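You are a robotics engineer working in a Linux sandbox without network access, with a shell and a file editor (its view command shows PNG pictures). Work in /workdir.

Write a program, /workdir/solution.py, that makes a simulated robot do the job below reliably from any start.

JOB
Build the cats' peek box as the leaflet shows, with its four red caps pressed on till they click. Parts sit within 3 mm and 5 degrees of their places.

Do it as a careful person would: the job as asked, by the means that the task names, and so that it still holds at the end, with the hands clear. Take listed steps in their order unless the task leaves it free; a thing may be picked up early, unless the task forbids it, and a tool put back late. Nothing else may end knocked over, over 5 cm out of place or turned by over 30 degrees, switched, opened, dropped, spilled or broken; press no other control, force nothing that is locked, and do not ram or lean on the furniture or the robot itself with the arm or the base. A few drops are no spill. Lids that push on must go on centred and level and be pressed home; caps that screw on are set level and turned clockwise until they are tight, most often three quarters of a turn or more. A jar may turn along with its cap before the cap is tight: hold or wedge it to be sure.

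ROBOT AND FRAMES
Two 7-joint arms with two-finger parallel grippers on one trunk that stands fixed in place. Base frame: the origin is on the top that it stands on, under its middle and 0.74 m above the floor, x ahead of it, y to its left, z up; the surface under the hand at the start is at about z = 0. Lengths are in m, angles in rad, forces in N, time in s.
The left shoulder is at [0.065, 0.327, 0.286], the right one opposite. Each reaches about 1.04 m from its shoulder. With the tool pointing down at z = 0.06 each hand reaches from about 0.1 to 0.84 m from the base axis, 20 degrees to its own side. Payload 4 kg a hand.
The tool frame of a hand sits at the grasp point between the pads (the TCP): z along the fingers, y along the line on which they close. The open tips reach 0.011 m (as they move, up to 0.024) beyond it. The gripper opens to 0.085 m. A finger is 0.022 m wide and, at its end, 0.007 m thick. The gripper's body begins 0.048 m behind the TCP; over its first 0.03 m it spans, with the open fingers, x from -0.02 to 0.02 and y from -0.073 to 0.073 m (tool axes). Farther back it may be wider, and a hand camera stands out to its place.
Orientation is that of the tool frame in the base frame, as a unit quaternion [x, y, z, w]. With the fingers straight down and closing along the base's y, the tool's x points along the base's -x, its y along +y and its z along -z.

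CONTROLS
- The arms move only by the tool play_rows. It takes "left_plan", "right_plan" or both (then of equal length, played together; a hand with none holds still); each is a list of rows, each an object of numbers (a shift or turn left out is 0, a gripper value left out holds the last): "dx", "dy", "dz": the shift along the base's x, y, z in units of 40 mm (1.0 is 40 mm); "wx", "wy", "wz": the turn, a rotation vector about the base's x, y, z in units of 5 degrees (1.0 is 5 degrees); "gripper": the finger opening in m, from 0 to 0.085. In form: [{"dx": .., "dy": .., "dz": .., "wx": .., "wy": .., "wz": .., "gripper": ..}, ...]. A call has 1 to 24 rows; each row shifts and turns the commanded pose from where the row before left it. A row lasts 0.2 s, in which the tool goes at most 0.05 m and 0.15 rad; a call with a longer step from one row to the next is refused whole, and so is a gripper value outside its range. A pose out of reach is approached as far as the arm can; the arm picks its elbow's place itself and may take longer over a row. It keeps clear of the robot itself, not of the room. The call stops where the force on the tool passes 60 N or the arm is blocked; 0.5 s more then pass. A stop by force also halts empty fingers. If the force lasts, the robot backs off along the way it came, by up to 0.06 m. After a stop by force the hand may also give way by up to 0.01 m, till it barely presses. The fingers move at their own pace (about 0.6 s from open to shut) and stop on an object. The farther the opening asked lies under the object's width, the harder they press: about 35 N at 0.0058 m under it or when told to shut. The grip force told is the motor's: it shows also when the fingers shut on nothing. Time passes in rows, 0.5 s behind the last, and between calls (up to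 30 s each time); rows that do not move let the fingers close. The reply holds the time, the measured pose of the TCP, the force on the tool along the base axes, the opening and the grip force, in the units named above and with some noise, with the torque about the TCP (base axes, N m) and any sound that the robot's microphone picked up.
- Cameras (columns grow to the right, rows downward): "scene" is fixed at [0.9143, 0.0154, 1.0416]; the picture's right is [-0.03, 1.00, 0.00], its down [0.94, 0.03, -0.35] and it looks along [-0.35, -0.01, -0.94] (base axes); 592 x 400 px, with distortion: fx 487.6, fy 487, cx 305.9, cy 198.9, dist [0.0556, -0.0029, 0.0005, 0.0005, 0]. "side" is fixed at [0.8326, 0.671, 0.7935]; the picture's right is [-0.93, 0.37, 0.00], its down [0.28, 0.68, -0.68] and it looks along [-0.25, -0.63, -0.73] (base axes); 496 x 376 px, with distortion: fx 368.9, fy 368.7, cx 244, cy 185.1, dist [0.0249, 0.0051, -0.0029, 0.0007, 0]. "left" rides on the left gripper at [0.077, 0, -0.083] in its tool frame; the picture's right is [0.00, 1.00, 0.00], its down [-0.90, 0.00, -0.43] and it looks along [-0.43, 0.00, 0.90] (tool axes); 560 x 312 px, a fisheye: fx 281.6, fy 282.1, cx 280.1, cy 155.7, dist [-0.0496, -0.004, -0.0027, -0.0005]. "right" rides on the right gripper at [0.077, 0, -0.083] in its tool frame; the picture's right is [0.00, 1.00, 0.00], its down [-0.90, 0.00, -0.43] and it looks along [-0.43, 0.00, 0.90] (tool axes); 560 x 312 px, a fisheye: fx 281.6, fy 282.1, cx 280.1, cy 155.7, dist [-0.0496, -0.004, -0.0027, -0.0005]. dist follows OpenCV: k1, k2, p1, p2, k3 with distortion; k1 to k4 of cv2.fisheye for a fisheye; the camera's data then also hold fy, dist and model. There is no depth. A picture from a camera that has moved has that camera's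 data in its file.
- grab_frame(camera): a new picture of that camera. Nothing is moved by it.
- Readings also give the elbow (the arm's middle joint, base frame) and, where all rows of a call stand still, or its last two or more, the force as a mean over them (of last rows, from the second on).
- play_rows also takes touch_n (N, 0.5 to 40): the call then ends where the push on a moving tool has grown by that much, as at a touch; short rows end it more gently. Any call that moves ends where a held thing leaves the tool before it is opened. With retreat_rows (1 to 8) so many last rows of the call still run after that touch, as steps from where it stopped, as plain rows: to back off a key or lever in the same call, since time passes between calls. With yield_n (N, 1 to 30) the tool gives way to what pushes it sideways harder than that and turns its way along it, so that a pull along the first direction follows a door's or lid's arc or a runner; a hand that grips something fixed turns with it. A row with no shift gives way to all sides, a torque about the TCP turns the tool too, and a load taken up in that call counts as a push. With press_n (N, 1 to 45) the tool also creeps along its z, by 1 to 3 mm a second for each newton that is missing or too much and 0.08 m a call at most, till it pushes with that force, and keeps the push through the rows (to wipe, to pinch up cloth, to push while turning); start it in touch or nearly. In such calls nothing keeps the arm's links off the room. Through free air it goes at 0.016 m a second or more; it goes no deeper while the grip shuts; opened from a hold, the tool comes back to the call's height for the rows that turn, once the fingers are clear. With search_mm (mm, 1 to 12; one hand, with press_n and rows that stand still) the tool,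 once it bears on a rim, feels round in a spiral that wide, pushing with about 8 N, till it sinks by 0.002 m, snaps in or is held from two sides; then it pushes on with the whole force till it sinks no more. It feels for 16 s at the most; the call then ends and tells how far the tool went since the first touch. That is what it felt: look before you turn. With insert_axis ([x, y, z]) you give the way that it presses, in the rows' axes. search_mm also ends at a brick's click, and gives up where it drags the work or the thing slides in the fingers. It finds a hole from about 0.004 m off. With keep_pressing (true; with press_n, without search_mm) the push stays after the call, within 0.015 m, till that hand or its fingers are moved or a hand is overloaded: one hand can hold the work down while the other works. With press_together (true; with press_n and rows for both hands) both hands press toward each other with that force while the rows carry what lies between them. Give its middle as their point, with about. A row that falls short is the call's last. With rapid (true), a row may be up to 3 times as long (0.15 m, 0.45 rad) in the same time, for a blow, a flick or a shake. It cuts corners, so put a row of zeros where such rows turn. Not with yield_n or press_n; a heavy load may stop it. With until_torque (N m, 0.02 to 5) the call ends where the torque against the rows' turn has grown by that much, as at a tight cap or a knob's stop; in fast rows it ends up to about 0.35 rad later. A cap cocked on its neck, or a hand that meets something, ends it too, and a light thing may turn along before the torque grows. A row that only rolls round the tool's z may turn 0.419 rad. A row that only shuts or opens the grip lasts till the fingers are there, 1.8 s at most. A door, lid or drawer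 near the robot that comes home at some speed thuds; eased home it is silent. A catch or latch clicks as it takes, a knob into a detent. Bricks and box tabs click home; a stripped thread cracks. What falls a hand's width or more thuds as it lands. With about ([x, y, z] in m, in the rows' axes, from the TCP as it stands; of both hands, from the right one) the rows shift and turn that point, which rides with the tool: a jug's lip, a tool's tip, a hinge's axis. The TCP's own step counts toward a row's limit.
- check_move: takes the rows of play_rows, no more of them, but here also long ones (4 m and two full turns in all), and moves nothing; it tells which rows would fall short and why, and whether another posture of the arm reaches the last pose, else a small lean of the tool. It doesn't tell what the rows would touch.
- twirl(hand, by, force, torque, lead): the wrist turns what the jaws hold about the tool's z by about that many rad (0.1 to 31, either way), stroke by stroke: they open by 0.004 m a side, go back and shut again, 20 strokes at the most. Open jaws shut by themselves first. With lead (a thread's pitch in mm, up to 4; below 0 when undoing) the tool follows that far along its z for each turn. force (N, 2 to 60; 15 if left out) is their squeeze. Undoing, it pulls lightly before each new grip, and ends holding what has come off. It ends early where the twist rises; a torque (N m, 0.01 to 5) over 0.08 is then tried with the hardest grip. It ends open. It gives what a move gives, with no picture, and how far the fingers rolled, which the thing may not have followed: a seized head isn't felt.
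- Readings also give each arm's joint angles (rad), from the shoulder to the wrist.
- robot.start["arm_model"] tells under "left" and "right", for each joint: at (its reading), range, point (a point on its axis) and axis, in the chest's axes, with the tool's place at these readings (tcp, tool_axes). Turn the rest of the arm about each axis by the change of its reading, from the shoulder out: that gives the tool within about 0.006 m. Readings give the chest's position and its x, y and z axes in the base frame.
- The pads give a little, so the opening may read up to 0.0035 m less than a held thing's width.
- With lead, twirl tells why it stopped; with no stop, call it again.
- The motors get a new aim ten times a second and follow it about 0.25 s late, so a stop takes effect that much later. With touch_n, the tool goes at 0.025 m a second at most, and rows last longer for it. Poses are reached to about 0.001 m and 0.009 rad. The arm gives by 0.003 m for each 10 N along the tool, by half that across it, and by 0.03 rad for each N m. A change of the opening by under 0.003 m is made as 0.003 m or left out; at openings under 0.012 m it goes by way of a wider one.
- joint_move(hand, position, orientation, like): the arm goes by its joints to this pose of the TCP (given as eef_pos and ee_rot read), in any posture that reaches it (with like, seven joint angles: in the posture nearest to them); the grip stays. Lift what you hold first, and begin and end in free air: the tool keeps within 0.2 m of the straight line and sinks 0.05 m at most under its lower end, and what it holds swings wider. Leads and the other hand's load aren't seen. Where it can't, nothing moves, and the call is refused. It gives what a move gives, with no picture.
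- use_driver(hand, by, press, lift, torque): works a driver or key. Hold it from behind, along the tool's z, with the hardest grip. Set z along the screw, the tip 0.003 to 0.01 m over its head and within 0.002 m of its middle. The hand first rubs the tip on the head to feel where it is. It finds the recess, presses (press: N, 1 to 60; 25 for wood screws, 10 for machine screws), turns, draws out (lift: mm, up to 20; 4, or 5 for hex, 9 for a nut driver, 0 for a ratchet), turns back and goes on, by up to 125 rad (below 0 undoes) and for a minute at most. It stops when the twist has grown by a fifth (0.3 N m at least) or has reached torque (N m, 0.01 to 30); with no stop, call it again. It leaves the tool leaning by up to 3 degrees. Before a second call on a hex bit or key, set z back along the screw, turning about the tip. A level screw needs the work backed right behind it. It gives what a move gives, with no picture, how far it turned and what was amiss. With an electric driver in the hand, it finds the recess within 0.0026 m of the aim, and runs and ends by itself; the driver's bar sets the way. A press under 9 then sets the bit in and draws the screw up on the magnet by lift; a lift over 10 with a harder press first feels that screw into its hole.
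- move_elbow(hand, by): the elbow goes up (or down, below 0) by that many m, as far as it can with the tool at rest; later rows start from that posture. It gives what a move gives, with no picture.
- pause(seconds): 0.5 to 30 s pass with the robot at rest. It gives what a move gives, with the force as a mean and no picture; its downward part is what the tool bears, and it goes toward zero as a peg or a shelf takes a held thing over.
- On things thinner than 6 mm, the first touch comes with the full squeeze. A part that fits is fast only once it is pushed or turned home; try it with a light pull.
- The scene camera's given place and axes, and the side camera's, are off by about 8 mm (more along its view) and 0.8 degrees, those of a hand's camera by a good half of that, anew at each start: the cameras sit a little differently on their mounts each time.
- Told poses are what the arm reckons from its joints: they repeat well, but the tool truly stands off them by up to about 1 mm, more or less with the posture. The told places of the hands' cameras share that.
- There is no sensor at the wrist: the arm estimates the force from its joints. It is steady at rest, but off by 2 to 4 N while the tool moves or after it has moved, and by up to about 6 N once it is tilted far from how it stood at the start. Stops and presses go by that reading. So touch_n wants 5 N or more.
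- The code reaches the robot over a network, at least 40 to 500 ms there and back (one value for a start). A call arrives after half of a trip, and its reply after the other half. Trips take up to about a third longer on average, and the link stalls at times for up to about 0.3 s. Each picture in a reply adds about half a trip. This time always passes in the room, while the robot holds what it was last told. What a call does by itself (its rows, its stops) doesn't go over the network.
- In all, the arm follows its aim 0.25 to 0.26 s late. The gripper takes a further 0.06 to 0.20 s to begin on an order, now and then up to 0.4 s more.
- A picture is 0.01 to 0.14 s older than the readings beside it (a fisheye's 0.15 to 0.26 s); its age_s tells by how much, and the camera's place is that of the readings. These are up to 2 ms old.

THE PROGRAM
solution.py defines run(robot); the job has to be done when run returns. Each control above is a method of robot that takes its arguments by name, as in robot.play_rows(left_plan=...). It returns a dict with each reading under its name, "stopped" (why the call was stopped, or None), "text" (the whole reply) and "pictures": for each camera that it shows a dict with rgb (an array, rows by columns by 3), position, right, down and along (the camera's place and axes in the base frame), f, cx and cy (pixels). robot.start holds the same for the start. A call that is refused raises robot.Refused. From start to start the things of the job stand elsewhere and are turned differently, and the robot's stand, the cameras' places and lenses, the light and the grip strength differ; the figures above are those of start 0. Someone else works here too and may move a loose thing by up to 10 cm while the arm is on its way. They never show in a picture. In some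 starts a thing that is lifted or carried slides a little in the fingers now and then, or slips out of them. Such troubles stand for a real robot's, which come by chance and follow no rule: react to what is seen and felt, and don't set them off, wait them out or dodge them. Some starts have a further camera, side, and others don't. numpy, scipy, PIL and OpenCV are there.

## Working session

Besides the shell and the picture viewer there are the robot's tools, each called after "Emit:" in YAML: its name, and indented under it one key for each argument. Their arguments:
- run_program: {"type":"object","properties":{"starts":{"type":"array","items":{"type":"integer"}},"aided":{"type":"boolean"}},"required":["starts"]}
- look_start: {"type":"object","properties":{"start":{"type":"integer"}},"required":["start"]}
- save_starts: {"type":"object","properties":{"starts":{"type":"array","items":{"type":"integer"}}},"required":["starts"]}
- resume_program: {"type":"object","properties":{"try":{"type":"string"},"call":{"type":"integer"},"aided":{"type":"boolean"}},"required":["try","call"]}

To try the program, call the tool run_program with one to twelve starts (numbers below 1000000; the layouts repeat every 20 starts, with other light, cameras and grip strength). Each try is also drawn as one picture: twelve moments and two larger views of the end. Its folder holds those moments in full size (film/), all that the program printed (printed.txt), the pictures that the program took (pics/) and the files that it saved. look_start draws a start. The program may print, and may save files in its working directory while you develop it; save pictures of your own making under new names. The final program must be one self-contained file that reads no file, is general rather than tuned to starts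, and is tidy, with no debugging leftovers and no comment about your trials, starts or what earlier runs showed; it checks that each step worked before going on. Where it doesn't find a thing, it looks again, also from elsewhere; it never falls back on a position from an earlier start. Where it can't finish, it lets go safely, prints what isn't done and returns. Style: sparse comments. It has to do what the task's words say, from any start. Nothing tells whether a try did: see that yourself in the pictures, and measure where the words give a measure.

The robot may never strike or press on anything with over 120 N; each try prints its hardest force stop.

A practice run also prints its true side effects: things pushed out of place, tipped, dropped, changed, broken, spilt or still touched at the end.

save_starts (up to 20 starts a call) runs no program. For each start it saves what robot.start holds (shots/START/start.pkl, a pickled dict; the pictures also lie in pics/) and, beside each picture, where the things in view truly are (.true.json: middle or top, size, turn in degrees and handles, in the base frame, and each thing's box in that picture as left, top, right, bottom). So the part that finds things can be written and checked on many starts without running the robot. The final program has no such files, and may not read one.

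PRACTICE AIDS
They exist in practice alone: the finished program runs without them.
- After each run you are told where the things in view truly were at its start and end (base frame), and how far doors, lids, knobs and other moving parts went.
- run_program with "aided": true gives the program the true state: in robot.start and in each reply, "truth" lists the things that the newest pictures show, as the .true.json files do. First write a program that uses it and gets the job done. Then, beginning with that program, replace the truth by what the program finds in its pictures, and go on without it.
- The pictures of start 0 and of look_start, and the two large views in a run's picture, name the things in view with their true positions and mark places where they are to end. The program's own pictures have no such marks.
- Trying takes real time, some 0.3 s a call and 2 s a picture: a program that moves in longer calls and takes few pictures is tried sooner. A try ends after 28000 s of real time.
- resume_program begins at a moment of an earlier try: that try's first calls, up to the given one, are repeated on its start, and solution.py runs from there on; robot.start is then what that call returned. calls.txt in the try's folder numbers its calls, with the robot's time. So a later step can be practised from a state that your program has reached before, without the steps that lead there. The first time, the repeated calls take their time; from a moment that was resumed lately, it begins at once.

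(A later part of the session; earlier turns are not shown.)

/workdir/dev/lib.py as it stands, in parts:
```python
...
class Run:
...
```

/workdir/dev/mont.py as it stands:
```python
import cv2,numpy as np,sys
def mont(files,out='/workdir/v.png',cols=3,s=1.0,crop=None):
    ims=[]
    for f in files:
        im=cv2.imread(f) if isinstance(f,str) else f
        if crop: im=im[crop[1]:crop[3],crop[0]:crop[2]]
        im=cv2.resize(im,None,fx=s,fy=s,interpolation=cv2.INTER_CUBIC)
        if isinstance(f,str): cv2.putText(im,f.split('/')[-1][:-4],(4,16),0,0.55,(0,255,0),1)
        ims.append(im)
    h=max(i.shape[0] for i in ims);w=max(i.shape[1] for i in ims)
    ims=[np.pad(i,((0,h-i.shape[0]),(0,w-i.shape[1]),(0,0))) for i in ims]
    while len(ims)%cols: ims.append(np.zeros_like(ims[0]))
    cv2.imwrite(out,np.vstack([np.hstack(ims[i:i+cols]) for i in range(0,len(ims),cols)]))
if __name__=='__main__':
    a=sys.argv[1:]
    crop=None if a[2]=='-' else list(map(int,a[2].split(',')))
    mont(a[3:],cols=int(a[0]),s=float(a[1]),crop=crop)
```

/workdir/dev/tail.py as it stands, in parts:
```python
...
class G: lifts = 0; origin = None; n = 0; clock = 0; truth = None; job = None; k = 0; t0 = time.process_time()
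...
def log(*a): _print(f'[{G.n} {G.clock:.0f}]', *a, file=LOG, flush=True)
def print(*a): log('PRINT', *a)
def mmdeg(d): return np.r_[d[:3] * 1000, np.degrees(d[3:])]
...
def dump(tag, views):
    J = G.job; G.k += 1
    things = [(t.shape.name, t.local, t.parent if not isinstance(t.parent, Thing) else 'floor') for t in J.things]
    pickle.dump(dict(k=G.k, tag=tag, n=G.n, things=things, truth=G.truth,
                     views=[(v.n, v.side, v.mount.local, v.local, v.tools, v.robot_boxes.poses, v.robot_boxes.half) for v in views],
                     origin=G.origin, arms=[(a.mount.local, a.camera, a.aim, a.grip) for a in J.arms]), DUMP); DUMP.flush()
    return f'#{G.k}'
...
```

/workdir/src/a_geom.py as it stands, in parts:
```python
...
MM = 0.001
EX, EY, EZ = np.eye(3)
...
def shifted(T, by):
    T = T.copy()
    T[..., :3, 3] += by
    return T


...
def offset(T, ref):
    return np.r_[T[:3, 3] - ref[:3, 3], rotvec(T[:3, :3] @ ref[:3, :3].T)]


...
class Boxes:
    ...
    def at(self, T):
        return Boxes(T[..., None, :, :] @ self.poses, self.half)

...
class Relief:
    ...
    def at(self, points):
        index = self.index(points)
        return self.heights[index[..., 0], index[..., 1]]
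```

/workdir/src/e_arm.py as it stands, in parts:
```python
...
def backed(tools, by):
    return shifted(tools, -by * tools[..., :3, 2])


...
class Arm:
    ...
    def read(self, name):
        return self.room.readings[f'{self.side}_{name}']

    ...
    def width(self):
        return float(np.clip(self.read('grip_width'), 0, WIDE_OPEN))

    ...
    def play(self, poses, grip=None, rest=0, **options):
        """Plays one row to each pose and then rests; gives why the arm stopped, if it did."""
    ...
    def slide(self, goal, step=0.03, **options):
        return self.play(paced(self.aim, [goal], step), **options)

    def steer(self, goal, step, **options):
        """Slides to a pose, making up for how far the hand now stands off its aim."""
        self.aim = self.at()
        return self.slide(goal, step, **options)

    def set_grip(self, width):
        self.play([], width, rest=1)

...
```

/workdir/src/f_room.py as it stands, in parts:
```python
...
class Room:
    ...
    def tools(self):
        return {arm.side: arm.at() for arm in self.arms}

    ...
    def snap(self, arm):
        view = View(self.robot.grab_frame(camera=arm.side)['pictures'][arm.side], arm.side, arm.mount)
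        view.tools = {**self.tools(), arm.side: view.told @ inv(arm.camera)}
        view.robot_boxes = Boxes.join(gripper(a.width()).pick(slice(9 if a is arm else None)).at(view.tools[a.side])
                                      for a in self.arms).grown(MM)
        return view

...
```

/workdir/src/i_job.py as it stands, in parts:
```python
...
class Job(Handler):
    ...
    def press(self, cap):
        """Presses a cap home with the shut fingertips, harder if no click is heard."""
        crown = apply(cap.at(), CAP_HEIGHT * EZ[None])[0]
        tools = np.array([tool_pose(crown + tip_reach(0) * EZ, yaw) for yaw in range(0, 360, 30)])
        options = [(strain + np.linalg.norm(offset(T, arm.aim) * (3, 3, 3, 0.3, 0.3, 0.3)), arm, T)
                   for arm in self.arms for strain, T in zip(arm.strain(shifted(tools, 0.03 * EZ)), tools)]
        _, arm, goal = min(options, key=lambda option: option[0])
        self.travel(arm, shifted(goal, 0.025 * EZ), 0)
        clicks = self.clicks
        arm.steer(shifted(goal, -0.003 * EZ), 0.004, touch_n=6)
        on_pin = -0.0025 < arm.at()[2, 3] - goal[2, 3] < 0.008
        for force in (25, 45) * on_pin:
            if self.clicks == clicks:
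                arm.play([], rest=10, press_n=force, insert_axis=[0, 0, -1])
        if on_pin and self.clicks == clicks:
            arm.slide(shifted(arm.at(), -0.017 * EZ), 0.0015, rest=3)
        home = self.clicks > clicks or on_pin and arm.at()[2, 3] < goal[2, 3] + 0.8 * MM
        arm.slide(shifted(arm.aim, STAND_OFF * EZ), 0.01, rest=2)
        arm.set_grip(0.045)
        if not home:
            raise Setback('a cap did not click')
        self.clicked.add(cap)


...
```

```bash
cd /workdir && cat dev/tail.py dev/lib.py dev/resume.py dev/sum.sh dev/show.py dev/zoom.py dev/x1.py; ls runs | tail -30
```

```text
# ======== dev instrumentation ========
import pickle, time, traceback, resource
np.set_printoptions(precision=2, suppress=True, linewidth=200)
LOG = open('log.txt', 'w'); REC = open('rec.pkl', 'wb'); DUMP = open('dump.pkl', 'wb')
class G: lifts = 0; origin = None; n = 0; clock = 0; truth = None; job = None; k = 0; t0 = time.process_time()
_print = print
def log(*a): _print(f'[{G.n} {G.clock:.0f}]', *a, file=LOG, flush=True)
def print(*a): log('PRINT', *a)
def mmdeg(d): return np.r_[d[:3] * 1000, np.degrees(d[3:])]
def brief(T):
    return f'{np.round(T[:3,3]*1000).astype(int)} z{np.round(T[:3,2],2)} yaw{math.degrees(math.atan2(T[1,0],T[0,0])):.0f}'
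class Proxy:
    def __init__(s, r): s.r = r; s.start = r.start; s.Refused = r.Refused; s.rec('start', r.start)
    def rec(s, name, r):
        q = dict(r)
        if q.get('pictures'): q['pictures'] = {c: {k: v for k, v in p.items() if k != 'rgb'} for c, p in q['pictures'].items()}
        pickle.dump((name, G.n, q), REC); REC.flush()
    def __getattr__(s, name):
        def f(**k):
            try: r = getattr(s.r, name)(**k)
            except s.r.Refused as e: log('REFUSED', name, e); s.rec(name, {'refused': str(e)}); raise
            G.n += 1; G.clock = r.get('clock', G.clock); s.rec(name, r)
            if r.get('truth'): G.truth = r['truth']
            for p in (r.get('pictures') or {}).values(): p['n'] = G.n
            if name == 'check_move':
                if 'fall short' in r['text']: log('check', r['text'][:260].replace('\n', ' '))
            elif name != 'grab_frame':
                extra = [l for l in r['text'].split('\n') if not l.startswith(('left', 'right', 'chest', 'clock', 'truth'))]
                extra = [e.split('; the commanded')[0].replace('the force on the tool changed by as much as was asked', 'touch')[:200] for e in extra]
                if extra or name != 'play_rows': log('   ', name, *extra)
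            return r
        return f
_vi = View.__init__
def _view_init(s, picture, *a): _vi(s, picture, *a); s.n = picture.get('n')
View.__init__ = _view_init
def dump(tag, views):
    J = G.job; G.k += 1
    things = [(t.shape.name, t.local, t.parent if not isinstance(t.parent, Thing) else 'floor') for t in J.things]
    pickle.dump(dict(k=G.k, tag=tag, n=G.n, things=things, truth=G.truth,
                     views=[(v.n, v.side, v.mount.local, v.local, v.tools, v.robot_boxes.poses, v.robot_boxes.half) for v in views],
                     origin=G.origin, arms=[(a.mount.local, a.camera, a.aim, a.grip) for a in J.arms]), DUMP); DUMP.flush()
    return f'#{G.k}'
def wrap(cls, name):
    def deco(after):
        old = getattr(cls, name)
        def new(*a, **k): return after(old, *a, **k)
        setattr(cls, name, new)
    return deco
def true_gap(t):
    c = [(np.array(x['centre']) - t.centre(G.job.tools()), x) for x in G.truth or [] if x['name'].endswith(t.shape.name)]
    if not c: return ''
    d, x = min(c, key=lambda d: np.linalg.norm(d[0])); return f"true{np.round(d*1000,1)} yaw{x['yaw']} tilt{x['tilt']}"
@wrap(Job, 'survey')
def _(old, s):
    old(s); log('survey done cpu', round(time.process_time() - G.t0), 'mounts', *[mmdeg(offset(a.mount.local, np.eye(4))) for a in s.arms], dump('survey', []))
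    for t in s.things: log('   ', t.shape.name, brief(t.at()))
@wrap(Job, 'adjust')
def _(old, s, views):
    old(s, views); log('adjust', np.array([support([v], s.floor, s.things)[0] for v in views[:8]]), dump('adjust', views))
@wrap(Job, 'candidates')
def _(old, s, views, shape, *a):
    r = old(s, views, shape, *a); log('cand', shape.name, [(round(support(views, t, s.standing())[0], 2), np.round(t.centre() * 1000).astype(int).tolist()) for t in r[:7]].__repr__().replace('np.float64', ''), dump('cand', views)); return r
@wrap(Job, 'inspect')
def _(old, s, t, views):
    n = len(views); r = old(s, t, views)
    log('inspect', t.shape.name, r, f'+{len(views)-n}', round(support(views, t, s.standing())[0], 2), round(lead(views, t, s.standing())), brief(t.local), true_gap(t), dump('inspect', views)); return r
@wrap(Job, 'plan')
def _(old, s, parts, seats):
    t = time.process_time(); p = old(s, parts, seats); P, W, C = grasps(p.part.shape)
    log('PLAN', p.part.shape.name, round(p.cost, 2), brief(p.part.local), 'seat', np.round(p.seat[:3, 3] * 1000), *[f'{a.side} {brief(P[g])}' for a, g in p.holds],
        'lean', round(math.degrees(leaning(p.part.local @ P[p.holds[0][1]]))), round(math.degrees(leaning(s.floor.at() @ p.seat @ P[p.holds[-1][1]]))), 'cpu', round(time.process_time() - t, 1), dump('plan', []))
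    G.seat = p.seat; return p
@wrap(Job, 'take')
def _(old, s, arm, part, Gp, *a):
    log('take', arm.side, 'err', mmdeg(offset(arm.at(), part.at(s.tools()) @ Gp)), true_gap(part))
    try: old(s, arm, part, Gp, *a)
    finally: log('   width', arm.read('grip_width'), arm.read('grip_force'), arm.read('contact_force'))
    G.nominal = part.local
def seat_err(s, arm): return mmdeg(offset(arm.held.at(s.tools()), s.floor.at() @ G.seat))
@wrap(Job, 'gauge')
def _(old, s, arm, views, box=False):
    f = s.floor.local.copy()
    try: old(s, arm, views, box)
    finally: log('gauge', np.array([support([v], arm.held, s.things)[0] for v in views] + [pooled_support(views, s.built(), s.things)]), 'inhand', mmdeg(offset(arm.held.local, G.nominal)).round(1), 'floor', mmdeg(offset(s.floor.local, f))[[0, 1, 2, 5]].round(1),
        'obs', mmdeg(offset(views[-1].local, np.eye(4)))[:3].round(1), 'err', seat_err(s, arm).round(1) if box else '', dump('gauge', views))
@wrap(Fitting, 'lower')
def _(old, s, h, *a, **k):
    r = old(s, h, *a, **k); log('      lower', round(h * 1000, 1), np.round(s.aside * 1000, 1), seat_err(s.job, s.arm).round(1), s.arm.read('contact_force')); return r
@wrap(Fitting, 'thread')
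def _(old, s, gate):
    n = G.lifts
    try: old(s, gate)
    finally: log('THREAD', s.part.shape.name, round(gate * 1000), 'tries', G.lifts - n + 1)
@wrap(Fitting, 'lift')
def _(old, s, h): G.lifts += 1; log('      lift', s.heights()[::4] * 1000); old(s, h)
@wrap(Job, 'sits')
def _(old, s, part, views):
    r = old(s, part, views); t, scene = Thing(part.shape, part.at()), s.standing(part); fit(views, [t], {t: sigma(2, 2, 3, 1, 1, 2)}, scene)
    log('sits', part.shape.name, r, mmdeg(offset(t.local, part.at())).round(1), 'misfit', round(misfit(part.shape, t.local, part.at()) * 1000, 1), np.array(support(views, t, scene)), 'lead', round(lead(views, t, scene)), true_gap(part), dump('sits', views)); return r
@wrap(Job, 'register')
def _(old, s, views, *a):
    f = s.floor.local.copy(); r = old(s, views, *a); log('register', round(r, 2), mmdeg(offset(s.floor.local, f))[[0, 1, 2, 5]].round(1)); return r
@wrap(Job, 'press')
def _(old, s, cap):
    _play = Arm.play; seat = cap.local
    def spy(a, *x, **k):
        r = _play(a, *x, **k); log('   press at', ((apply(a.at(), tip_reach(0) * EZ[None])[0] - (s.floor.at() @ seat)[:3, 3]) * 1000).round(1), a.read('contact_force'), r and r[:60]); return r
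    Arm.play = spy
    try: return old(s, cap)
    finally: Arm.play = _play
for _name in ('add', 'review', 'set_down', 'hand_over', 'hunt'):
    def _mk(name):
        @wrap(Job, name)
        def _(old, s, *a):
            if name != 'hunt' or s.missing(a[0]): log('==', name, getattr(a[0], 'name', '') if a else '', dump(name, []))
            return old(s, *a)
    _mk(_name)
_ji = Job.__init__
def _job_init(s, r): G.job = s; _ji(s, r)
Job.__init__ = _job_init
_run = run
def run(robot):
    try: _run(Proxy(robot))
    except Exception: log(traceback.format_exc()); _print('CRASH')
    log('END cpu', round(time.process_time() - G.t0), 'MB', resource.getrusage(0).ru_maxrss // 1024)
import pickle,glob,sys,os,time
for f in sorted(glob.glob('/workdir/src/*.py')): exec(compile(open(f).read(),f,'exec'))
sys.path.insert(0,'/workdir/dev')
from mont import mont
np.set_printoptions(precision=2,suppress=True,linewidth=170)
TOLD={'left':pose((0.07683,-0.00097,-0.0833),rot(np.radians([-20,-19.98,88.33]))),'right':pose((0.07575,-0.00035,-0.08225),rot(np.radians([-20,-19.98,88.33])))}
def fingers(w):
    h=w/2*1000; t=(-0.0335+math.sqrt(0.0575**2-(w/2-0.0055)**2))*1000
    return Boxes.spans(*[b for s in (-1,1) for b in ((-12.5,12.5,s*(h-1),s*(h+9),t-40,t+1),(-21,21,s*(h-1),s*(h+33),t-80,t-36))])
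def mkview(f,mounts):
    r=pickle.load(open(f,'rb')); side,p=list(r['pictures'].items())[0]
    v=View(p,side,mounts[side]); T=v.told@inv(TOLD[side]); v.tools={side:T}
    v.robot_boxes=fingers(r['last'][side+'_grip_width'] if 'last' in r else 0.085).at(T); v.name=os.path.basename(f)[:-4]; v.truth=r.get('truth')
    return v
def draw(v,things,scene=(),s=2,box=None):
    im=cv2.resize(v.rgb.astype(np.uint8)[:,:,::-1],None,fx=s,fy=s,interpolation=cv2.INTER_CUBIC); im=np.ascontiguousarray(im); allp=[]
    for si in sightings([v],things,scene):
        gap,trust,uv,n,q=si.match(1.0); allp.append(uv)
        for p,g,t in zip(uv,gap,trust):
            c=(0,255,0) if t>0.4 and abs(g)<0.6 else (0,255,255) if t>0.4 else (255,0,255)
            cv2.circle(im,tuple(np.round(((p+0.5)*s-0.5)*16).astype(int)),10 if s<3 else 16,c,-1,cv2.LINE_AA,4)
    if box:
        c=v.project(box[0][None])[0] if box[0] is not None else np.concatenate(allp).mean(0)
        c=((c+.5)*s).astype(int); w,h=box[1]*s//2,box[2]*s//2
        im=np.pad(im,((2000,2000),(2000,2000),(0,0)))[2000+c[1]-h:2000+c[1]+h,2000+c[0]-w:2000+c[0]+w].copy()
    cv2.putText(im,getattr(v,'name',''),(4,16),0,0.55,(0,255,0),1)
    return im
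def mmdeg(d): return np.r_[d[:3]*1000,np.degrees(d[3:])]
def ortho(v,o,u,w,hu,hv,res=0.00025,grid=0.01,gain=1):
    a=np.arange(-hu,hu,res);b=np.arange(-hv,hv,res)
    X=np.array(o)+a[None,:,None]*np.array(u)+b[:,None,None]*np.array(w)
    m=v.project(X).astype(np.float32)
    im=np.clip(cv2.remap(v.rgb[:,:,::-1].copy(),m[...,0],m[...,1],cv2.INTER_CUBIC)*gain,0,255).astype(np.uint8)
    for g in np.arange(-50,51)*grid:
        for h in np.arange(-50,51)*grid:
            cv2.circle(im,(int(round((g+hu)/res)),int(round((h+hv)/res))),2 if (abs(g)<1e-6 or abs(h)<1e-6) else 1,(255,0,255),-1)
    cv2.putText(im,getattr(v,'name',''),(4,16),0,0.55,(0,255,0),1)
    return im
SH={'peek box floor':FLOOR,'peek box lid':LID,'corner post':POST,'post cap':CAP,'long wall':LONG_WALL,'short wall':SHORT_WALL,'long divider':LONG_DIVIDER,'short divider':SHORT_DIVIDER}
def gt(s):
    D=pickle.load(open('/workdir/dev/gt.pkl','rb'))[s]; mounts={k:Mount() for k in D['mounts']}
    for k in mounts: mounts[k].local=D['mounts'][k]
    views=[]
    for n,j in D['jit'].items():
        v=mkview(f'/workdir/runs/009_start{s}/{n}.pkl',mounts); v.local=j; views.append(v)
    return views,[Thing(SH[n],T) for n,T,t in D['things']],Thing(BOARD,flat(D['fx']+.03,D['fy']-.004,0))
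STARTS=(101,103,106,109,111,113,115,116)
import json
def loads(f):
    out=[]
    with open(f,'rb') as h:
        while True:
            try: out.append(pickle.load(h))
            except Exception: return out
BYNAME={s.name:s for s in (*SH.values(),BOARD)}
class Run:
    def __init__(s,name):
        s.dir=glob.glob(f'/workdir/runs/{name}*')[0]; s.D={d['k']:d for d in loads(s.dir+'/dump.pkl')}; s.R={n:(nm,r) for nm,n,r in loads(s.dir+'/rec.pkl')}
    def pic(s,n,side):
        p=dict(s.R[n][1]['pictures'][side]); files=sorted((f for f in glob.glob(s.dir+'/pics/*.png') if int(os.path.basename(f).split('_')[0])),key=lambda f:int(os.path.basename(f).split('_')[0]))
        grabs=[m for m in sorted(s.R) if s.R[m][0]=='grab_frame']; f=files[grabs.index(n)-len(grabs)]; assert side in f and len(files)==len(grabs),(len(files),len(grabs))
        p['rgb']=cv2.imread(f)[:,:,::-1]; return p
    def state(s,k):
        d=s.D[k]; things=[Thing(BYNAME[n],T,p) for n,T,p in d['things']]
        floor=next((t for t in things if t.shape is FLOOR),None)
        for t in things:
            if t.parent=='floor': t.parent=floor
        views=[]
        for n,side,m,l,tools,bp,bh in d['views']:
            mt=Mount(); mt.local=m; v=View(s.pic(n,side),side,mt); v.local=l; v.tools=tools; v.robot_boxes=Boxes(bp,bh); v.name=f'#{k} {n} {side}'; views.append(v)
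        return views,things
def job(R,k):
    class Fake:
        class Refused(Exception): pass
    d=R.D[k]; r=Fake(); o=d.get('origin') or R.R[0][1]; r.start={**o,'pictures':{c:{**p,'rgb':np.zeros((4,4,3))} for c,p in o['pictures'].items()}}
    J=Job(r); n=max(m for m in R.R if m<=d['n'] and R.R[m][0] not in('grab_frame','check_move')); J.readings=dict(R.R[n][1])
    views,J.things=R.state(k); J.floor=next(t for t in J.things if t.shape is FLOOR); J.board=next(t for t in J.things if t.shape is BOARD); J.limits=surroundings(J.board.local)
    for a,(m,c,aim,grip) in zip(J.arms,d['arms']):
        a.mount.local,a.camera,a.aim,a.grip=m,c,aim,grip; a.held=next((t for t in J.things if t.parent==a.side),None)
    return J,views
def put(J,a,T,w=None):
    a.aim=T; J.readings[a.side+'_eef_pos']=T[:3,3]; J.readings[a.side+'_ee_rot']=Rotation.from_matrix(T[:3,:3]).as_quat()
    if w is not None: J.readings[a.side+'_grip_width']=w
# resume.py RUN k [experiment.py] : builds a solution.py that restores dump k of RUN (resume at the last moving call before it)
import base64,zlib
exec(open('/workdir/dev/lib.py').read())
R=Run(sys.argv[1]); d=R.D[int(sys.argv[2])]
n=max(m for m in R.R if m<=d['n'] and R.R[m][0] not in('grab_frame','check_move'))
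start={k:v for k,v in R.R[0][1].items() if k not in('truth','text')}
if d.get('origin'): start=d['origin']
blob=base64.b85encode(zlib.compress(pickle.dumps((start,{k:v for k,v in d.items() if k not in('views','truth','origin')})))).decode()
src=''.join(open(f).read() for f in sorted(glob.glob('/workdir/src/*.py')))+open('/workdir/dev/tail.py').read()
src+=f'''
import base64,zlib
ORIGIN,STATE=pickle.loads(zlib.decompress(base64.b85decode({blob!r})))
def _restored(s,r):
    G.job=s; now=r.start; G.origin=ORIGIN
    r.start={{**ORIGIN,'pictures':{{c:{{**p,'rgb':np.zeros((4,4,3))}} for c,p in ORIGIN['pictures'].items()}}}}
    _ji(s,r); s.readings=now
    names={{x.name:x for x in (FLOOR,BOARD,*SEATS)}}
    s.things=[Thing(names[n],T,p) for n,T,p in STATE['things']]
    s.floor=next(t for t in s.things if t.shape is FLOOR); s.board=next(t for t in s.things if t.shape is BOARD); s.limits=surroundings(s.board.local)
    for t in s.things:
        if t.parent=='floor': t.parent=s.floor
    for a,(m,c,aim,grip) in zip(s.arms,STATE['arms']):
        a.mount.local,a.camera,a.aim,a.grip=m,c,aim,grip
        a.held=next((t for t in s.things if t.parent==a.side),None)
        if a.held: G.nominal=a.held.local
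    for k,v in STATE.get('extra',{{}}).items(): setattr(s,k,v)
Job.__init__=_restored
Job.survey=lambda s: None
'''
if len(sys.argv)>3: src+=open(sys.argv[3]).read()
open('/workdir/solution.py','w').write(src); compile(src,'s','exec')
base=len(open(R.dir+'/calls.txt').readlines())-max(R.R)
print('resume',os.path.basename(R.dir),'call',n+base)
#!/bin/bash
# sum.sh RUN : one line per start
for d in /workdir/runs/$1*; do echo "${d##*/}: $(grep -E "THREAD|PRINT|END|== (hand|set|hunt)|Error|REFUSED|False" $d/log.txt | grep -v "tries 1$" | sed -E 's/PRINT //; s/Setback: //; s/ \[-? ?[0-9. -]+\]//g; s/^\[([0-9]+) [0-9]+\]/\1/' | cut -c1-70 | head -${2:-24} | tr '\n' '|')"; done
# show.py RUN k[,k..] [scale] [raw] : overlays of dumps
exec(open('/workdir/dev/lib.py').read())
R=Run(sys.argv[1]); sc=int(sys.argv[3]) if len(sys.argv)>3 else 1; ims=[]
for k in map(int,sys.argv[2].split(',')):
    views,things=R.state(k)
    for v in views[-6:]: ims.append(draw(v,[] if 'raw' in sys.argv else [t for t in things if t.shape is not BOARD],things,sc))
mont(ims,cols=2 if sc>1 or len(ims)<5 else 3)
# zoom.py RUN k name [scale] [n]: close-ups of the nearest thing called name
exec(open('/workdir/dev/lib.py').read())
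R=Run(sys.argv[1]); views,things=R.state(int(sys.argv[2])); c=np.array(eval(sys.argv[3]))*MM; sc=int(sys.argv[4]); w=int(sys.argv[5]) if len(sys.argv)>5 else 60
views=sorted(views,key=lambda v:np.linalg.norm(v.eye()[:3,3]-c))[:6]
mont([draw(v,[t for t in things if t.shape is not BOARD] if o else [],things,sc,(c,w,w)) for o in (0,1) for v in views],cols=len(views))
def experiment(J):
    arm=J.arms[0]; w=J.arms[1]; part=arm.held
    seat=min((s@a for s in SEATS[part.shape] for a in part.shape.alike),key=lambda s:(lambda d:d[0]+d[1])(apart(J.floor.at()@s,part.at(J.tools())))); G.seat=seat
    posts=[t for t in J.things if t.shape is POST and abs(t.local[1,3]-seat[1,3])<.01]
    def meas(tag):
        views=[J.snap(arm),J.snap(w)]
        free={views[1]:sigma(1.5,1.5,1.5,.25,.25,.25),part:sigma(3,.5,4,.4,3,.4),J.floor:sigma(1,1,.5,.1,.1,.3),**{p:sigma(.4,.4,.2,.5,.5,1.5) for p in posts}}
        fit(views,[part]+J.built(),free,J.things,(5,4,3,2.2,1.6,1.2,1,.8,.8))
        T=part.at(J.tools()); out=[]
        for p in posts:
            e=apply(T,np.array([[.0905,0,.057],[-.0905,0,.057],[.0905,0,0],[-.0905,0,0]])); top=apply(p.at(),np.array([[0,0,.068]]))[0]
            e=e[np.argsort(e[:,2])[:2]]; e=e[np.linalg.norm(e-top,axis=1).argmin()]; out.append((e-top)*1000)
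        log(tag,'ends(x across,y,z)',*out,'sup',round(support(views,part,J.things)[0],2),'inhand',mmdeg(offset(part.local,G.nominal)),dump(tag,views))
    def goal(h,d): return shifted(J.floor.at()@seat,np.r_[d,0]*MM+h*EZ)@inv(part.local)
    for d in [(0,0),(0,0),(.5,0),(-.5,0),(1,0),(-1,0),(0,0),(1.5,0),(-1.5,0),(0,1),(0,-1),(0,0),(2,0),(-2,0)]:
        meas('start')
        for h in (.0625,.0595):
            arm.aim=arm.at(); arm.play(paced(arm.aim,[goal(h,d)],.003),rest=2,touch_n=6)
        meas(f'above {d}')
        arm.play(paced(arm.aim,[shifted(arm.aim,-.007*EZ)],.002),rest=2,touch_n=6)
        meas('   down')
        arm.play(paced(arm.aim,[shifted(arm.aim,.013*EZ)],.004),rest=2)
def _run(robot): experiment(Job(robot))
009_start106
009_start109
009_start111
009_start113
009_start115
009_start116
010_start0
010_start116
011_start200
011_start201
011_start209
011_start216
012_start200
013_start200
014_start200
014_start205
015_start220
015_start221
015_start222
015_start225
015_start229
015_start236
016_start242
016_start243
016_start244
016_start246
016_start251
016_start253
016_start255
016_start256
```

```bash
cd /workdir && for r in 016_start244 016_start256 015_start222 015_start236 016_start242 016_start243 016_start246; do echo "=== $r"; awk '/PLAN long divider/{f=1} f{print} /sits long divider/{if(f)exit}' runs/$r/log.txt | cut -c1-260; done
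```

```text
=== 016_start244
[86 204] PLAN long divider 0.0 [655 355  10] z[ 0. -0.  1.] yaw-90 seat [ 0.  0. 12.] left [-20   0  67] z[ 0.  0. -1.] yaw180 lean 0 0 cpu 0.5 #13
[91 216] take left err [ 0.47 -0.12 -0.34  0.28  0.02  0.03] true[-0.8 -0.3 -0.8] yaw90.0 tilt0
[92 217]    width 0.0048 36.7 [-0.1, 0.8, 1.4]
[99 230] gauge [0.62 0.63 0.9 ] inhand [-0.6  0.   0.2  0.1  0.   0. ] floor [0.5 0.2 0.  0. ] obs [-0.2  0.1 -0. ] err [-1.5 -1.5 21.8  0.1  0.3  0. ] #14
[100 232]       lower 13.0 [0. 0.] [ 0.3 -0.7 13.3 -0.3 -0.4 -0.1] [0.6, 1.4, -0.7]
[102 232] gauge [0.59 0.67 0.91] inhand [-0.9  0.1  0.3  0.   0.  -0. ] floor [-0.2 -0.2  0.2 -0. ] obs [ 0.1  0.1 -0.5] err [ 0.6 -0.7 13.1 -0.2 -0.3  0. ] #15
[103 235]       lower 10.0 [0. 0.] [-0.5  0.5  9.6  0.2  0.4  0. ] [-0.6, 1.9, -0.1]
[104 237]       lower 6.5 [0. 0.] [ 0.7 -0.4  6.9 -0.2 -0.3  0. ] [-0.9, 0.9, -0.7]
[105 239]       lower -1.0 [0. 0.] [ 0.3  0.1  0.3  0.2 -0.2 -0.1] [-0.3, 0.4, 1.5]
[107 239] gauge [0.61 0.61 0.86] inhand [-0.6 -0.   0.5  0.2  0.2 -0.1] floor [-0.4  0.1 -0.2  0. ] obs [ 0.1  0.2 -0.4] err [ 0.5  0.4  0.3  0.3 -0.1 -0.1] #16
[107 239] THREAD long divider 4 tries 1
[112 246] register 0.83 [ 0.4  0.2 -0.1 -0. ]
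[112 246] sits long divider False [ 0.5 -0.7  3.1  0.2  1.1  0. ] misfit 4.0 [  0.39 331.11] lead 0 true[ 6.4  0.4 -0.4] yaw90.0 tilt15 #17
=== 016_start256
[84 196] PLAN long divider 0.0 [655 455  10] z[-0.  0.  1.] yaw90 seat [ 0.  0. 12.] left [-20   0  67] z[ 0.  0. -1.] yaw180 lean 0 0 cpu 0.5 #13
[89 206] take left err [ 0.02 -0.29  0.02  0.29  0.11  0.05] true[-0.1  0.3 -0.8] yaw90.0 tilt0
[90 207]    width 0.0048 30.6 [-0.2, 0.2, 1.2]
[97 217] gauge [0.74 0.81 0.91] inhand [-0.1  0.2 -0.   0.2 -0.   0.1] floor [-0.3 -0.1  0.3  0. ] obs [ 0.3 -0.  -0.5] err [-0.7  0.8 21.4 -0.  -0.1 -0.3] #14
[98 219]       lower 13.0 [0. 0.] [ 0.6 -0.7 12.4 -0.  -0.1  0.3] [-1.5, 0.3, 2.0]
[100 219] gauge [0.78 0.78 0.91] inhand [-0.3  0.2  0.1  0.2 -0.1  0.1] floor [ 0.  -0.1 -0.  -0. ] obs [ 0.1  0.2 -0.6] err [ 0.5 -0.4 12.3  0.  -0.1  0.3] #15
[101 221]       lower 10.0 [0. 0.] [-0.7 -0.2 10.2 -0.1  0.3 -0.2] [0.2, -0.6, 1.5]
[102 223]       lower 6.5 [0. 0.] [ 0.6 -0.1  6.9 -0.1 -0.2  0.3] [-0.3, -0.3, 1.1]
[103 224]       lower -1.0 [0. 0.] [-0.1  0.2  0.6  0.1  0.3 -0.3] [-1.2, -1.0, 6.2]
[105 224] gauge [0.79 0.81 0.89] inhand [-0.1  0.2  0.4  0.1 -0.   0.1] floor [ 0.   0.2 -0.2 -0. ] obs [ 0.2  0.1 -0.5] err [-0.1 -0.2  0.4 -0.   0.3 -0.2] #16
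[105 224] THREAD long divider 4 tries 1
[110 230] register 0.86 [ 0.2  0.1 -0.   0.1]
[110 230] sits long divider False [-0.7 -0.8  4.1 -0.1  1.2 -0.1] misfit 4.5 [  0.49 345.14] lead 4 true[ 6.6 -1.  -0.5] yaw90.0 tilt15 #17
=== 015_start222
[180 430] PLAN long divider 0.0 [656 355  10] z[-0. -0.  1.] yaw90 seat [ 0.  0. 12.] left [-20   0  67] z[ 0.  0. -1.] yaw180 lean 0 0 cpu 0.5 #22
[186 445] take left err [-0.35 -0.02  0.25  0.09 -0.06  0.17] true[-0.3 -0.1 -1.2] yaw90.0 tilt0
[187 447]    width 0.0048 30.4 [0.2, 0.3, 0.5]
[192 454] check right hand would fall short: row 6, 7 (row 6: joint 4 at its end (1 is at the shoulder); short by 0.028 m and 0.384 rad; another posture of the arm reaches the last pose)
[194 467]     joint_move
[196 469] gauge [0.82 0.79 0.87] inhand [ 0.3  0.  -0.   0.2 -0.   0. ] floor [-0.3  0.2  0.4  0. ] obs [-0.1 -0.  -0.4] err [-0.   0.  22.1 -0.1 -0.  -0.3] #23
[197 472]       lower 13.0  [ 0.4 -0.4 12.8 -0.1 -0.   0.2] [-0.6, 1.4, 0.9]
[199 472] gauge [0.81 0.77 0.89] inhand [ 0.1  0.1  0.1  0.2 -0.1  0.1] floor [-0.3 -0.  -0.  -0. ] obs [ 0.2 -0.9 -0.7] err [ 0.7 -0.1 12.8 -0.1  0.2  0.2] #24
[200 475]       lower 10.0 [0. 0.] [-0.5 -0.2  9.5  0.1 -0.  -0.1] [-0.1, 1.7, 1.5]
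[201 477]       lower 6.5 [0. 0.] [ 0.2  0.2  6.7  0.1 -0.  -0.1] [-0.2, 0.7, 1.0]
[202 479]     play_rows stopped in row 5 (left hand): touch
[202 479]       lower -1.0 [0. 0.] [ 0.1  0.2  0.1  0.1  0.1 -0.1] [0.2, 1.2, 2.6]
[204 479] gauge [0.83 0.81 0.86] inhand [ 0.1  0.  -0.6  0.2 -0.1  0.1] floor [ 0.  -0.1  0.1  0. ] obs [-0.4  0.  -0.5] err [ 0.1  0.2  0.7  0.1 -0.4 -0.1] #25
[204 479] THREAD long divider 4 tries 1
[208 483] register 0.86 [-0.4 -0.  -0.1 -0. ]
[208 483] sits long divider False [-0.5 -0.3  4.4 -0.1  0.1 -0.1] misfit 4.7 [  0.48 340.02] lead 2 true[ 7.1  0.4 -0.9] yaw90.0 tilt15 #26
=== 015_start236
[83 215] PLAN long divider 0.0 [654 456  10] z[ 0. -0.  1.] yaw90 seat [ 0.  0. 12.] left [-20   0  67] z[ 0.  0. -1.] yaw180 lean 0 0 cpu 0.4 #13
[88 226] take left err [-0.01  0.35  0.37  0.21 -0.02 -0.12] true[ 0.4 -0.4 -0.7] yaw90.0 tilt0
[89 228]    width 0.0048 36.1 [0.1, -2.2, 0.0]
[96 239] gauge [0.72 0.78 0.85] inhand [ 0.  -0.   0.8 -0.1 -0.1 -0.1] floor [-0.6  1.  -0.3  0. ] obs [ 0.8 -0.2 -0.3] err [ 0.5 -0.4 21.9  0.2 -0.1 -0.2] #14
[97 242]       lower 13.0  [-0.1 -1.2 13.1 -0.3 -0.1 -0.2] [-1.4, -0.4, 0.0]
[99 242] gauge [0.73 0.72 0.91] inhand [ 0.2 -0.1  0.7 -0.  -0.2 -0.1] floor [-0.  -0.1  0.2  0. ] obs [ 0.8 -0.2 -0.5] err [ 0.  -1.2 13.1 -0.3 -0.1 -0.2] #15
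[100 245]       lower 10.0 [0. 0.] [0.  1.  9.6 0.1 0.  0.3] [-0.9, -0.1, -1.9]
[101 247]       lower 6.5 [0. 0.] [-0.6 -0.5  7.1  0.1  0.4 -0.2] [0.5, 0.3, 1.4]
[102 249]       lower -1.0 [0. 0.] [ 0.4  0.2 -0.1  0.1 -0.1 -0.1] [-0.5, -0.4, 3.8]
[104 249] gauge [0.75 0.74 0.87] inhand [ 0.1 -0.1  0.8 -0.  -0.2 -0.1] floor [-0.1  0.2  0.  -0.1] obs [ 1.  -0.2 -0.4] err [ 0.5  0.1 -0.2  0.1 -0.1 -0.1] #16
[104 249] THREAD long divider 4 tries 1
[108 254] register 0.83 [ 0.6 -0.5 -0.   0. ]
[108 254] sits long divider False [-3.5  0.2 -0.3 -0.1  3.  -0. ] misfit 3.6 [  0.38 342.57] lead -5 true[-7.5 -0.5 -0.3] yaw90.0 tilt15 #17
=== 016_start242
[155 398] PLAN long divider 0.0 [654 356  10] z[ 0. -0.  1.] yaw-90 seat [ 0.  0. 12.] left [-20   0  67] z[ 0.  0. -1.] yaw180 lean 0 0 cpu 0.6 #22
[160 411] take left err [-0.   -0.26  0.09 -0.02 -0.    0.48] true[ 0.7 -1.8 -0.4] yaw90.0 tilt0
[161 412]    width 0.0051 26.1 [-0.8, 0.5, 0.4]
[173 440] gauge [0.76 0.73 0.88] inhand [ 2.6  0.5  3.8  0.1  4.8 -0.1] floor [-1.   0.5  0.4  0. ] obs [ 0.5  0.1 -1.4] err [ 0.7 -3.2 18.1 -4.8 -0.3  0.4] #23
[174 443]       lower 13.0 [0. 0.] [-0.   0.1 13.7 -0.  -0.1  0.2] [0.0, 0.4, -1.1]
[176 443] gauge [0.83 0.75 0.9 ] inhand [ 2.3  0.6  4.1 -0.1  4.8 -0. ] floor [-0.1  0.1  0.1 -0. ] obs [ 0.5 -0.2 -1.6] err [-0.   0.4 13.4 -0.   0.1  0.1] #24
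[177 446]       lower 10.0 [0. 0.] [-0.2 -0.7  9.2 -0.2  0.1 -0.3] [-0.4, 0.3, -1.2]
[178 448]       lower 6.5 [0. 0.] [-0.1  0.8  6.7  0.5  0.1  0.1] [-0.2, -0.3, -1.0]
[179 450]       lower -1.0 [0. 0.] [-0.1 -0.3 -0.5 -0.3  0.   0.1] [0.0, 0.1, 1.7]
[181 450] gauge [0.83 0.77 0.87] inhand [ 2.1  0.5  3.6 -0.1  4.8  0. ] floor [ 0.1 -0.1 -0.   0. ] obs [ 0.1  0.  -1.5] err [-0.1 -0.2  0.  -0.3  0.   0.1] #25
[181 450] THREAD long divider 4 tries 1
[186 457] register 0.87 [ 1.  -0.2 -0.1 -0. ]
[186 457] sits long divider True [ 0.1 -0.3  0.1 -0.2 -0.2  0. ] misfit 0.6 [  0.81 266.25] lead 0 true[-0.1 -0.7 -1. ] yaw-90.0 tilt0 #26
=== 016_start243
[85 197] PLAN long divider 0.0 [654 255  11] z[ 0. -0.  1.] yaw90 seat [ 0.  0. 12.] left [-20   0  67] z[ 0.  0. -1.] yaw180 lean 0 0 cpu 0.6 #13
[93 215] take left err [ 0.32 -0.98 -0.13  0.26 -0.09  0.12] true[ 1.   1.4 -1. ] yaw90.0 tilt0
[94 216]    width 0.0049 27.7 [0.2, 0.5, 1.0]
[102 231] gauge [0.74 0.74 0.89] inhand [-1.7  0.3  0.5  0.1 -0.   0.2] floor [-0.7  0.7  0.3  0. ] obs [ 0.7 -0.1 -0.8] err [ 0.   0.8 20.8  0.2 -0.1 -0. ] #14
[103 233]       lower 13.0 [0. 0.] [ 0.2 -0.6 13.4 -0.3 -0.1 -0. ] [-1.3, 0.0, -1.2]
[105 233] gauge [0.73 0.76 0.89] inhand [-2.   0.4  0.8  0.  -0.   0.2] floor [-0.1 -0.4 -0.2 -0. ] obs [ 0.9 -0.6 -0.9] err [ 0.2 -0.  13.3 -0.2  0.1 -0. ] #15
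[106 236]       lower 10.0 [0. 0.] [-0.3  0.4  9.7  0.2  0.2 -0. ] [-0.8, -0.3, -1.5]
[107 237]       lower 6.5 [0. 0.] [ 0.2  0.3  7.2  0.1  0.1 -0. ] [-0.8, -1.0, 0.1]
[108 239]     play_rows stopped in row 6 (left hand): touch
[108 239]       lower -1.0 [0. 0.] [ 0.1 -1.4  3.7 -0.1  0.1 -0. ] [-1.2, -0.5, 0.0]
[110 239] gauge [0.78 0.77 0.87] inhand [-1.1  0.7  2.2 -0.   0.9 -0. ] floor [ 0.  -0.1  0.2 -0. ] obs [ 0.9 -0.2 -1.3] err [-0.3 -2.1  2.1 -1.1  0.2  0.2] #16
[110 239]       lift [3.88 0.22]
[113 241] gauge [0.77 0.74 0.89] inhand [-0.9  0.8  2.6 -0.1  1.1  0. ] floor [ 0.   0.1 -0.2  0. ] obs [ 0.9 -0.3 -1. ] err [-0.3 -2.4 11.5 -1.2  0.1  0. ] #17
[114 244]       lower 10.0 [ 0.5 -0. ] [-0.3  0.5 10.3 -0.3  0.2  0. ] [-0.1, 0.1, -1.5]
[115 246]       lower 6.5 [ 0.5 -0. ] [ 0.8  0.5  6.3  0.3 -0.2  0.2] [0.1, 0.5, -0.7]
[116 247]       lower -1.0 [ 0.5 -0. ] [-0.2  0.5 -0.1  0.1  0.2  0. ] [-0.8, 0.0, 2.9]
[118 247] gauge [0.74 0.74 0.89] inhand [-0.9  0.8  2.3 -0.1  1.2 -0. ] floor [-0.  -0.1  0.2  0.1] obs [ 0.6 -0.1 -1.1] err [-0.1  0.5  0.   0.   0.2 -0. ] #18
[118 247] THREAD long divider 4 tries 2
[123 253] register 0.85 [ 0.5 -0.2 -0.1 -0. ]
[123 253] sits long divider True [ 0.2  0.6 -0.1 -0.   0.1 -0.1] misfit 0.7 [  0.84 298.75] lead 2 true[ 0.5 -0.1 -0.8] yaw90.0 tilt0 #19
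=== 016_start246
[86 203] PLAN long divider 0.0 [653 403  10] z[ 0. -0.  1.] yaw-90 seat [ 0.  0. 12.] left [-20   0  67] z[ 0.  0. -1.] yaw180 lean 0 0 cpu 0.5 #13
[91 213] take left err [-0.02  0.09  0.27 -0.13  0.45  0.41] true[ 0.9  0.4 -0. ] yaw90.0 tilt0
[92 214]    width 0.0053 41.2 [-1.4, -0.6, 1.7]
[102 237] gauge [0.76 0.8  0.88] inhand [-1.4  0.1  0.3  0.1  0.  -0.1] floor [-0.8 -0.2 -0.2 -0.1] obs [-0.4  0.1 -1.1] err [ 0.8  1.9 21.1 -0.3 -0.2  0.1] #14
[103 240]       lower 13.0 [0. 0.] [-0.2  0.2 12.9  0.1  0.3  0.1] [-2.1, -0.3, -1.7]
[105 240] gauge [0.76 0.73 0.89] inhand [-1.6  0.1 -0.1  0.1  0.1 -0.1] floor [-0.1  0.1  0.2  0.1] obs [-0.1 -0.2 -1.3] err [-0.1  0.3 13.1  0.   0.4  0. ] #15
[106 243]       lower 10.0 [0. 0.] [ 0.4 -0.1 10.1  0.  -0.2  0. ] [-1.4, -1.9, -0.2]
[107 245]       lower 6.5 [0. 0.] [ 0.3 -0.6  6.5 -0.1  0.2  0. ] [-1.0, -1.1, -0.1]
[108 247]       lower -1.0 [0. 0.] [-0.1  0.  -0.2 -0.2  0.2  0. ] [0.2, -0.1, 4.6]
[110 247] gauge [0.74 0.77 0.86] inhand [-1.7  0.1 -0.   0.1  0.1 -0. ] floor [ 0.  -0.1 -0.2  0. ] obs [-0.1 -0.1 -1.5] err [-0.2  0.2 -0.1 -0.3  0.2 -0. ] #16
[110 247] THREAD long divider 4 tries 1
[115 253] register 0.84 [ 0.8 -0.  -0.1  0. ]
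[115 253] sits long divider True [-0.2 -0.1  0.1 -0.1 -0.1  0. ] misfit 0.5 [  0.83 303.57] lead 3 true[ 1.   0.7 -0.4] yaw-90.0 tilt0 #17
```

```bash
cd /workdir && sed -i 's/on_pin = -0.0025 < arm.at()\[2, 3\] - goal\[2, 3\] < 0.008/on_pin = bool(-0.0025 < arm.at()[2, 3] - goal[2, 3] < 0.008)/' src/i_job.py && cat > dev/x2.py <<'EOF'
def experiment(J):
    arm=J.arms[0]; w=J.arms[1]; part=arm.held
    part.parent, part.local = None, part.at(J.tools()); arm.held=None
    def meas(tag):
        views=[J.snap(arm),J.snap(w)]
        t=[x for x in G.truth if x['name'].endswith('long divider')]
        log(tag, arm.width(), arm.read('grip_force'), arm.read('contact_force'), mmdeg(offset(arm.at(), T0)), t and (t[0]['centre'], t[0]['tilt']), dump(tag,views))
    T0=arm.at()
    meas('start')
    arm.play([], 0.008, rest=5); meas('cage')
    meas('cage2')
    arm.set_grip(0.031); meas('open')
    meas('open2')
    arm.slide(backed(arm.aim, 0.005), 0.005, rest=1); meas('up5')
    arm.slide(backed(arm.aim, 0.045), 0.017, rest=2); meas('up50')
    arm.play([], rest=5); meas('later')
def _run(robot): experiment(Job(robot))
EOF
python3 dev/resume.py 016_start244 16 dev/x2.py
```

```text
resume 016_start244 call 105
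```

Emit:
resume_program:
  try: "016_start244"
  call: 105
  aided: true

```text
start 244: the program ran to its end; ended at 253 s after 21 calls; force stops 0; side effects: none; picture: runs/017_start244/film.png
truly, at the start (base frame, m): corner post middle [0.543, -0.404, 0.013], turned 161.0 degrees; corner post middle [0.635, -0.239, 0.053], turned 90.0 degrees; corner post middle [0.635, -0.173, 0.053], turned 0.0 degrees; corner post middle [0.635, -0.107, 0.053], turned 180.0 degrees; long wall middle [0.455, 0.355, 0.038], turned 90.0 degrees; short wall middle [0.555, 0.355, 0.039], turned 90.0 degrees; long wall middle [0.405, 0.355, 0.038], turned 90.0 degrees; short wall middle [0.505, 0.355, 0.039], turned 90.0 degrees; long divider middle [0.655, 0.355, 0.04], turned 90.0 degrees; short divider middle [0.605, 0.355, 0.041], turned 90.0 degrees; peek box lid middle [0.465, -0.205, 0.033], turned 90.0 degrees; post cap middle [0.648, -0.01, 0.02], turned 90.0 degrees; post cap middle [0.633, 0.072, 0.02], turned -89.0 degrees; post cap middle [0.648, 0.11, 0.02], turned 90.0 degrees; post cap middle [0.648, 0.17, 0.02], turned 90.0 degrees; peek box floor middle [0.5, 0.08, 0.018], turned 90.0 degrees
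truly, at the end (base frame, m): corner post middle [0.543, -0.404, 0.013], turned 161.0 degrees; corner post middle [0.635, -0.239, 0.053], turned 90.0 degrees; corner post middle [0.635, -0.173, 0.053], turned 0.0 degrees; corner post middle [0.635, -0.107, 0.053], turned 180.0 degrees; long wall middle [0.455, 0.355, 0.038], turned 90.0 degrees; short wall middle [0.555, 0.355, 0.039], turned 90.0 degrees; long wall middle [0.405, 0.355, 0.038], turned 90.0 degrees; short wall middle [0.505, 0.355, 0.039], turned 90.0 degrees; long divider middle [0.5, 0.08, 0.052], turned 90.0 degrees; short divider middle [0.605, 0.355, 0.041], turned 90.0 degrees; peek box lid middle [0.465, -0.205, 0.033], turned 90.0 degrees; post cap middle [0.648, -0.01, 0.02], turned 90.0 degrees; post cap middle [0.633, 0.072, 0.02], turned -89.0 degrees; post cap middle [0.648, 0.11, 0.02], turned 90.0 degrees; post cap middle [0.648, 0.17, 0.02], turned 90.0 degrees; peek box floor middle [0.5, 0.08, 0.018], turned 90.0 degrees
```

```bash
cd /workdir && cat runs/017_start244/log.txt; sed -n '100,125p' runs/016_start244/calls.txt | cut -c1-200; python3 - <<'EOF'
exec(open('/workdir/dev/lib.py').read())
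R=Run('016_start244')
for n in range(104,113):
    nm,r=R.R[n]
    print(n,nm,r.get('clock'),r.get('left_eef_pos'),r.get('left_grip_width'),r.get('left_contact_force'))
EOF
```

```text
[2 0] start 0.0048 36.3 [-0.3, 0.4, 1.5] [0. 0. 0. 0. 0. 0.] ([0.5, 0.08, 0.052], 0) #1
[5 241] cage 0.008 0.0 [-0.6, 0.7, 0.6] [ 0.1  0.2 -1.6  0.   0.   0. ] ([0.5, 0.08, 0.052], 0) #2
[7 241] cage2 0.008 0.0 [-0.6, 0.7, 0.6] [ 0.1  0.2 -1.6  0.   0.   0. ] ([0.5, 0.08, 0.052], 0) #3
[10 244] open 0.0307 0.1 [-0.8, 0.7, 0.4] [ 0.   0.2 -1.7  0.   0.   0. ] ([0.5, 0.08, 0.052], 0) #4
[12 244] open2 0.0307 0.1 [-0.8, 0.7, 0.4] [ 0.   0.2 -1.7  0.   0.   0. ] ([0.5, 0.08, 0.052], 0) #5
[15 247] up5 0.0307 0.1 [0.2, 0.7, -0.2] [0.2 0.6 3.9 0.  0.  0. ] ([0.5, 0.08, 0.052], 0) #6
[18 250] up50 0.0307 0.2 [-0.1, 1.4, 0.6] [-0.8  0.4 49.3  0.   0.   0. ] ([0.5, 0.08, 0.052], 0) #7
[21 252] later 0.0307 0.1 [-0.2, 1.4, 0.6] [-0.8  0.4 49.1  0.   0.   0. ] ([0.5, 0.08, 0.052], 0) #8
[21 252] END cpu 0 MB 104
100 232.5 s play_rows
101 232.7 s grab_frame
102 233.1 s grab_frame
103 235.3 s play_rows
104 236.8 s play_rows
105 238.8 s play_rows
106 239.0 s grab_frame
107 239.4 s grab_frame
108 242.8 s play_rows
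109 244.0 s play_rows
110 245.8 s play_rows
111 246.1 s grab_frame
112 246.4 s grab_frame
113 247.3 s check_move
114 251.8 s play_rows
115 252.1 s grab_frame
116 252.7 s check_move
117 258.3 s play_rows
118 259.4 s play_rows
119 259.7 s check_move
120 262.9 s play_rows
121 263.2 s grab_frame
122 263.8 s check_move
123 266.9 s play_rows
124 267.2 s grab_frame
125 270.6 s check_move
104 play_rows 236.8 [0.5007, 0.0999, 0.096] 0.0048 [-0.9, 0.9, -0.7]
105 play_rows 238.8 [0.5004, 0.1, 0.0896] 0.0048 [-0.3, 0.4, 1.5]
106 grab_frame None None None None
107 grab_frame None None None None
108 play_rows 242.8 [0.5003, 0.1001, 0.0895] 0.008 [-0.1, 1.1, -0.2]
109 play_rows 244.0 [0.5003, 0.1, 0.0895] 0.0307 [-0.1, 1.2, -0.1]
110 play_rows 245.8 [0.4997, 0.0997, 0.1381] 0.0307 [-1.1, 1.6, 0.9]
111 grab_frame None None None None
112 grab_frame None None None None
```

```bash
cd /workdir && cat > dev/x2.py <<'EOF'
def experiment(J):
    arm=J.arms[0]; w=J.arms[1]; part=arm.held
    part.parent, part.local = None, part.at(J.tools()); arm.held=None
    def meas():
        J.robot.grab_frame(camera='right')
        t=[x for x in G.truth if x['name'].endswith('long divider')]
        return t and (round(t[0]['centre'][0]*1000), t[0]['tilt'])
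    T0=arm.at(); rng=np.random.default_rng(0)
    for i in range(16):
        d=rng.uniform(-1,1,3)*(.6,.3,.8)*MM
        arm.steer(shifted(T0,2.5*MM*EZ),0.003,rest=1)
        arm.steer(shifted(T0,d-0.5*MM*EZ),0.002,rest=2,touch_n=6)
        out=[mmdeg(offset(arm.at(),T0))[[0,1,2,4]],arm.read('contact_force')]
        if i%2==0:
            arm.play([], 0.008, rest=5); out+=['cage',meas(),mmdeg(offset(arm.at(),T0))[[0,2]]]
        arm.set_grip(0.031); out+=['open',meas(),meas(),meas(),mmdeg(offset(arm.at(),T0))[[0,2]]]
        arm.slide(backed(arm.aim, 0.05), 0.017, rest=2); out+=['up',meas(),meas()]
        arm.set_grip(0.05)
        arm.steer(T0,0.01,rest=2); arm.steer(T0,0.01,rest=1); arm.set_grip(0); out+=['shut',meas(),arm.width()]
        log(i,*out)
def _run(robot): experiment(Job(robot))
EOF
python3 dev/resume.py 016_start244 16 dev/x2.py
```

```text
resume 016_start244 call 105
```

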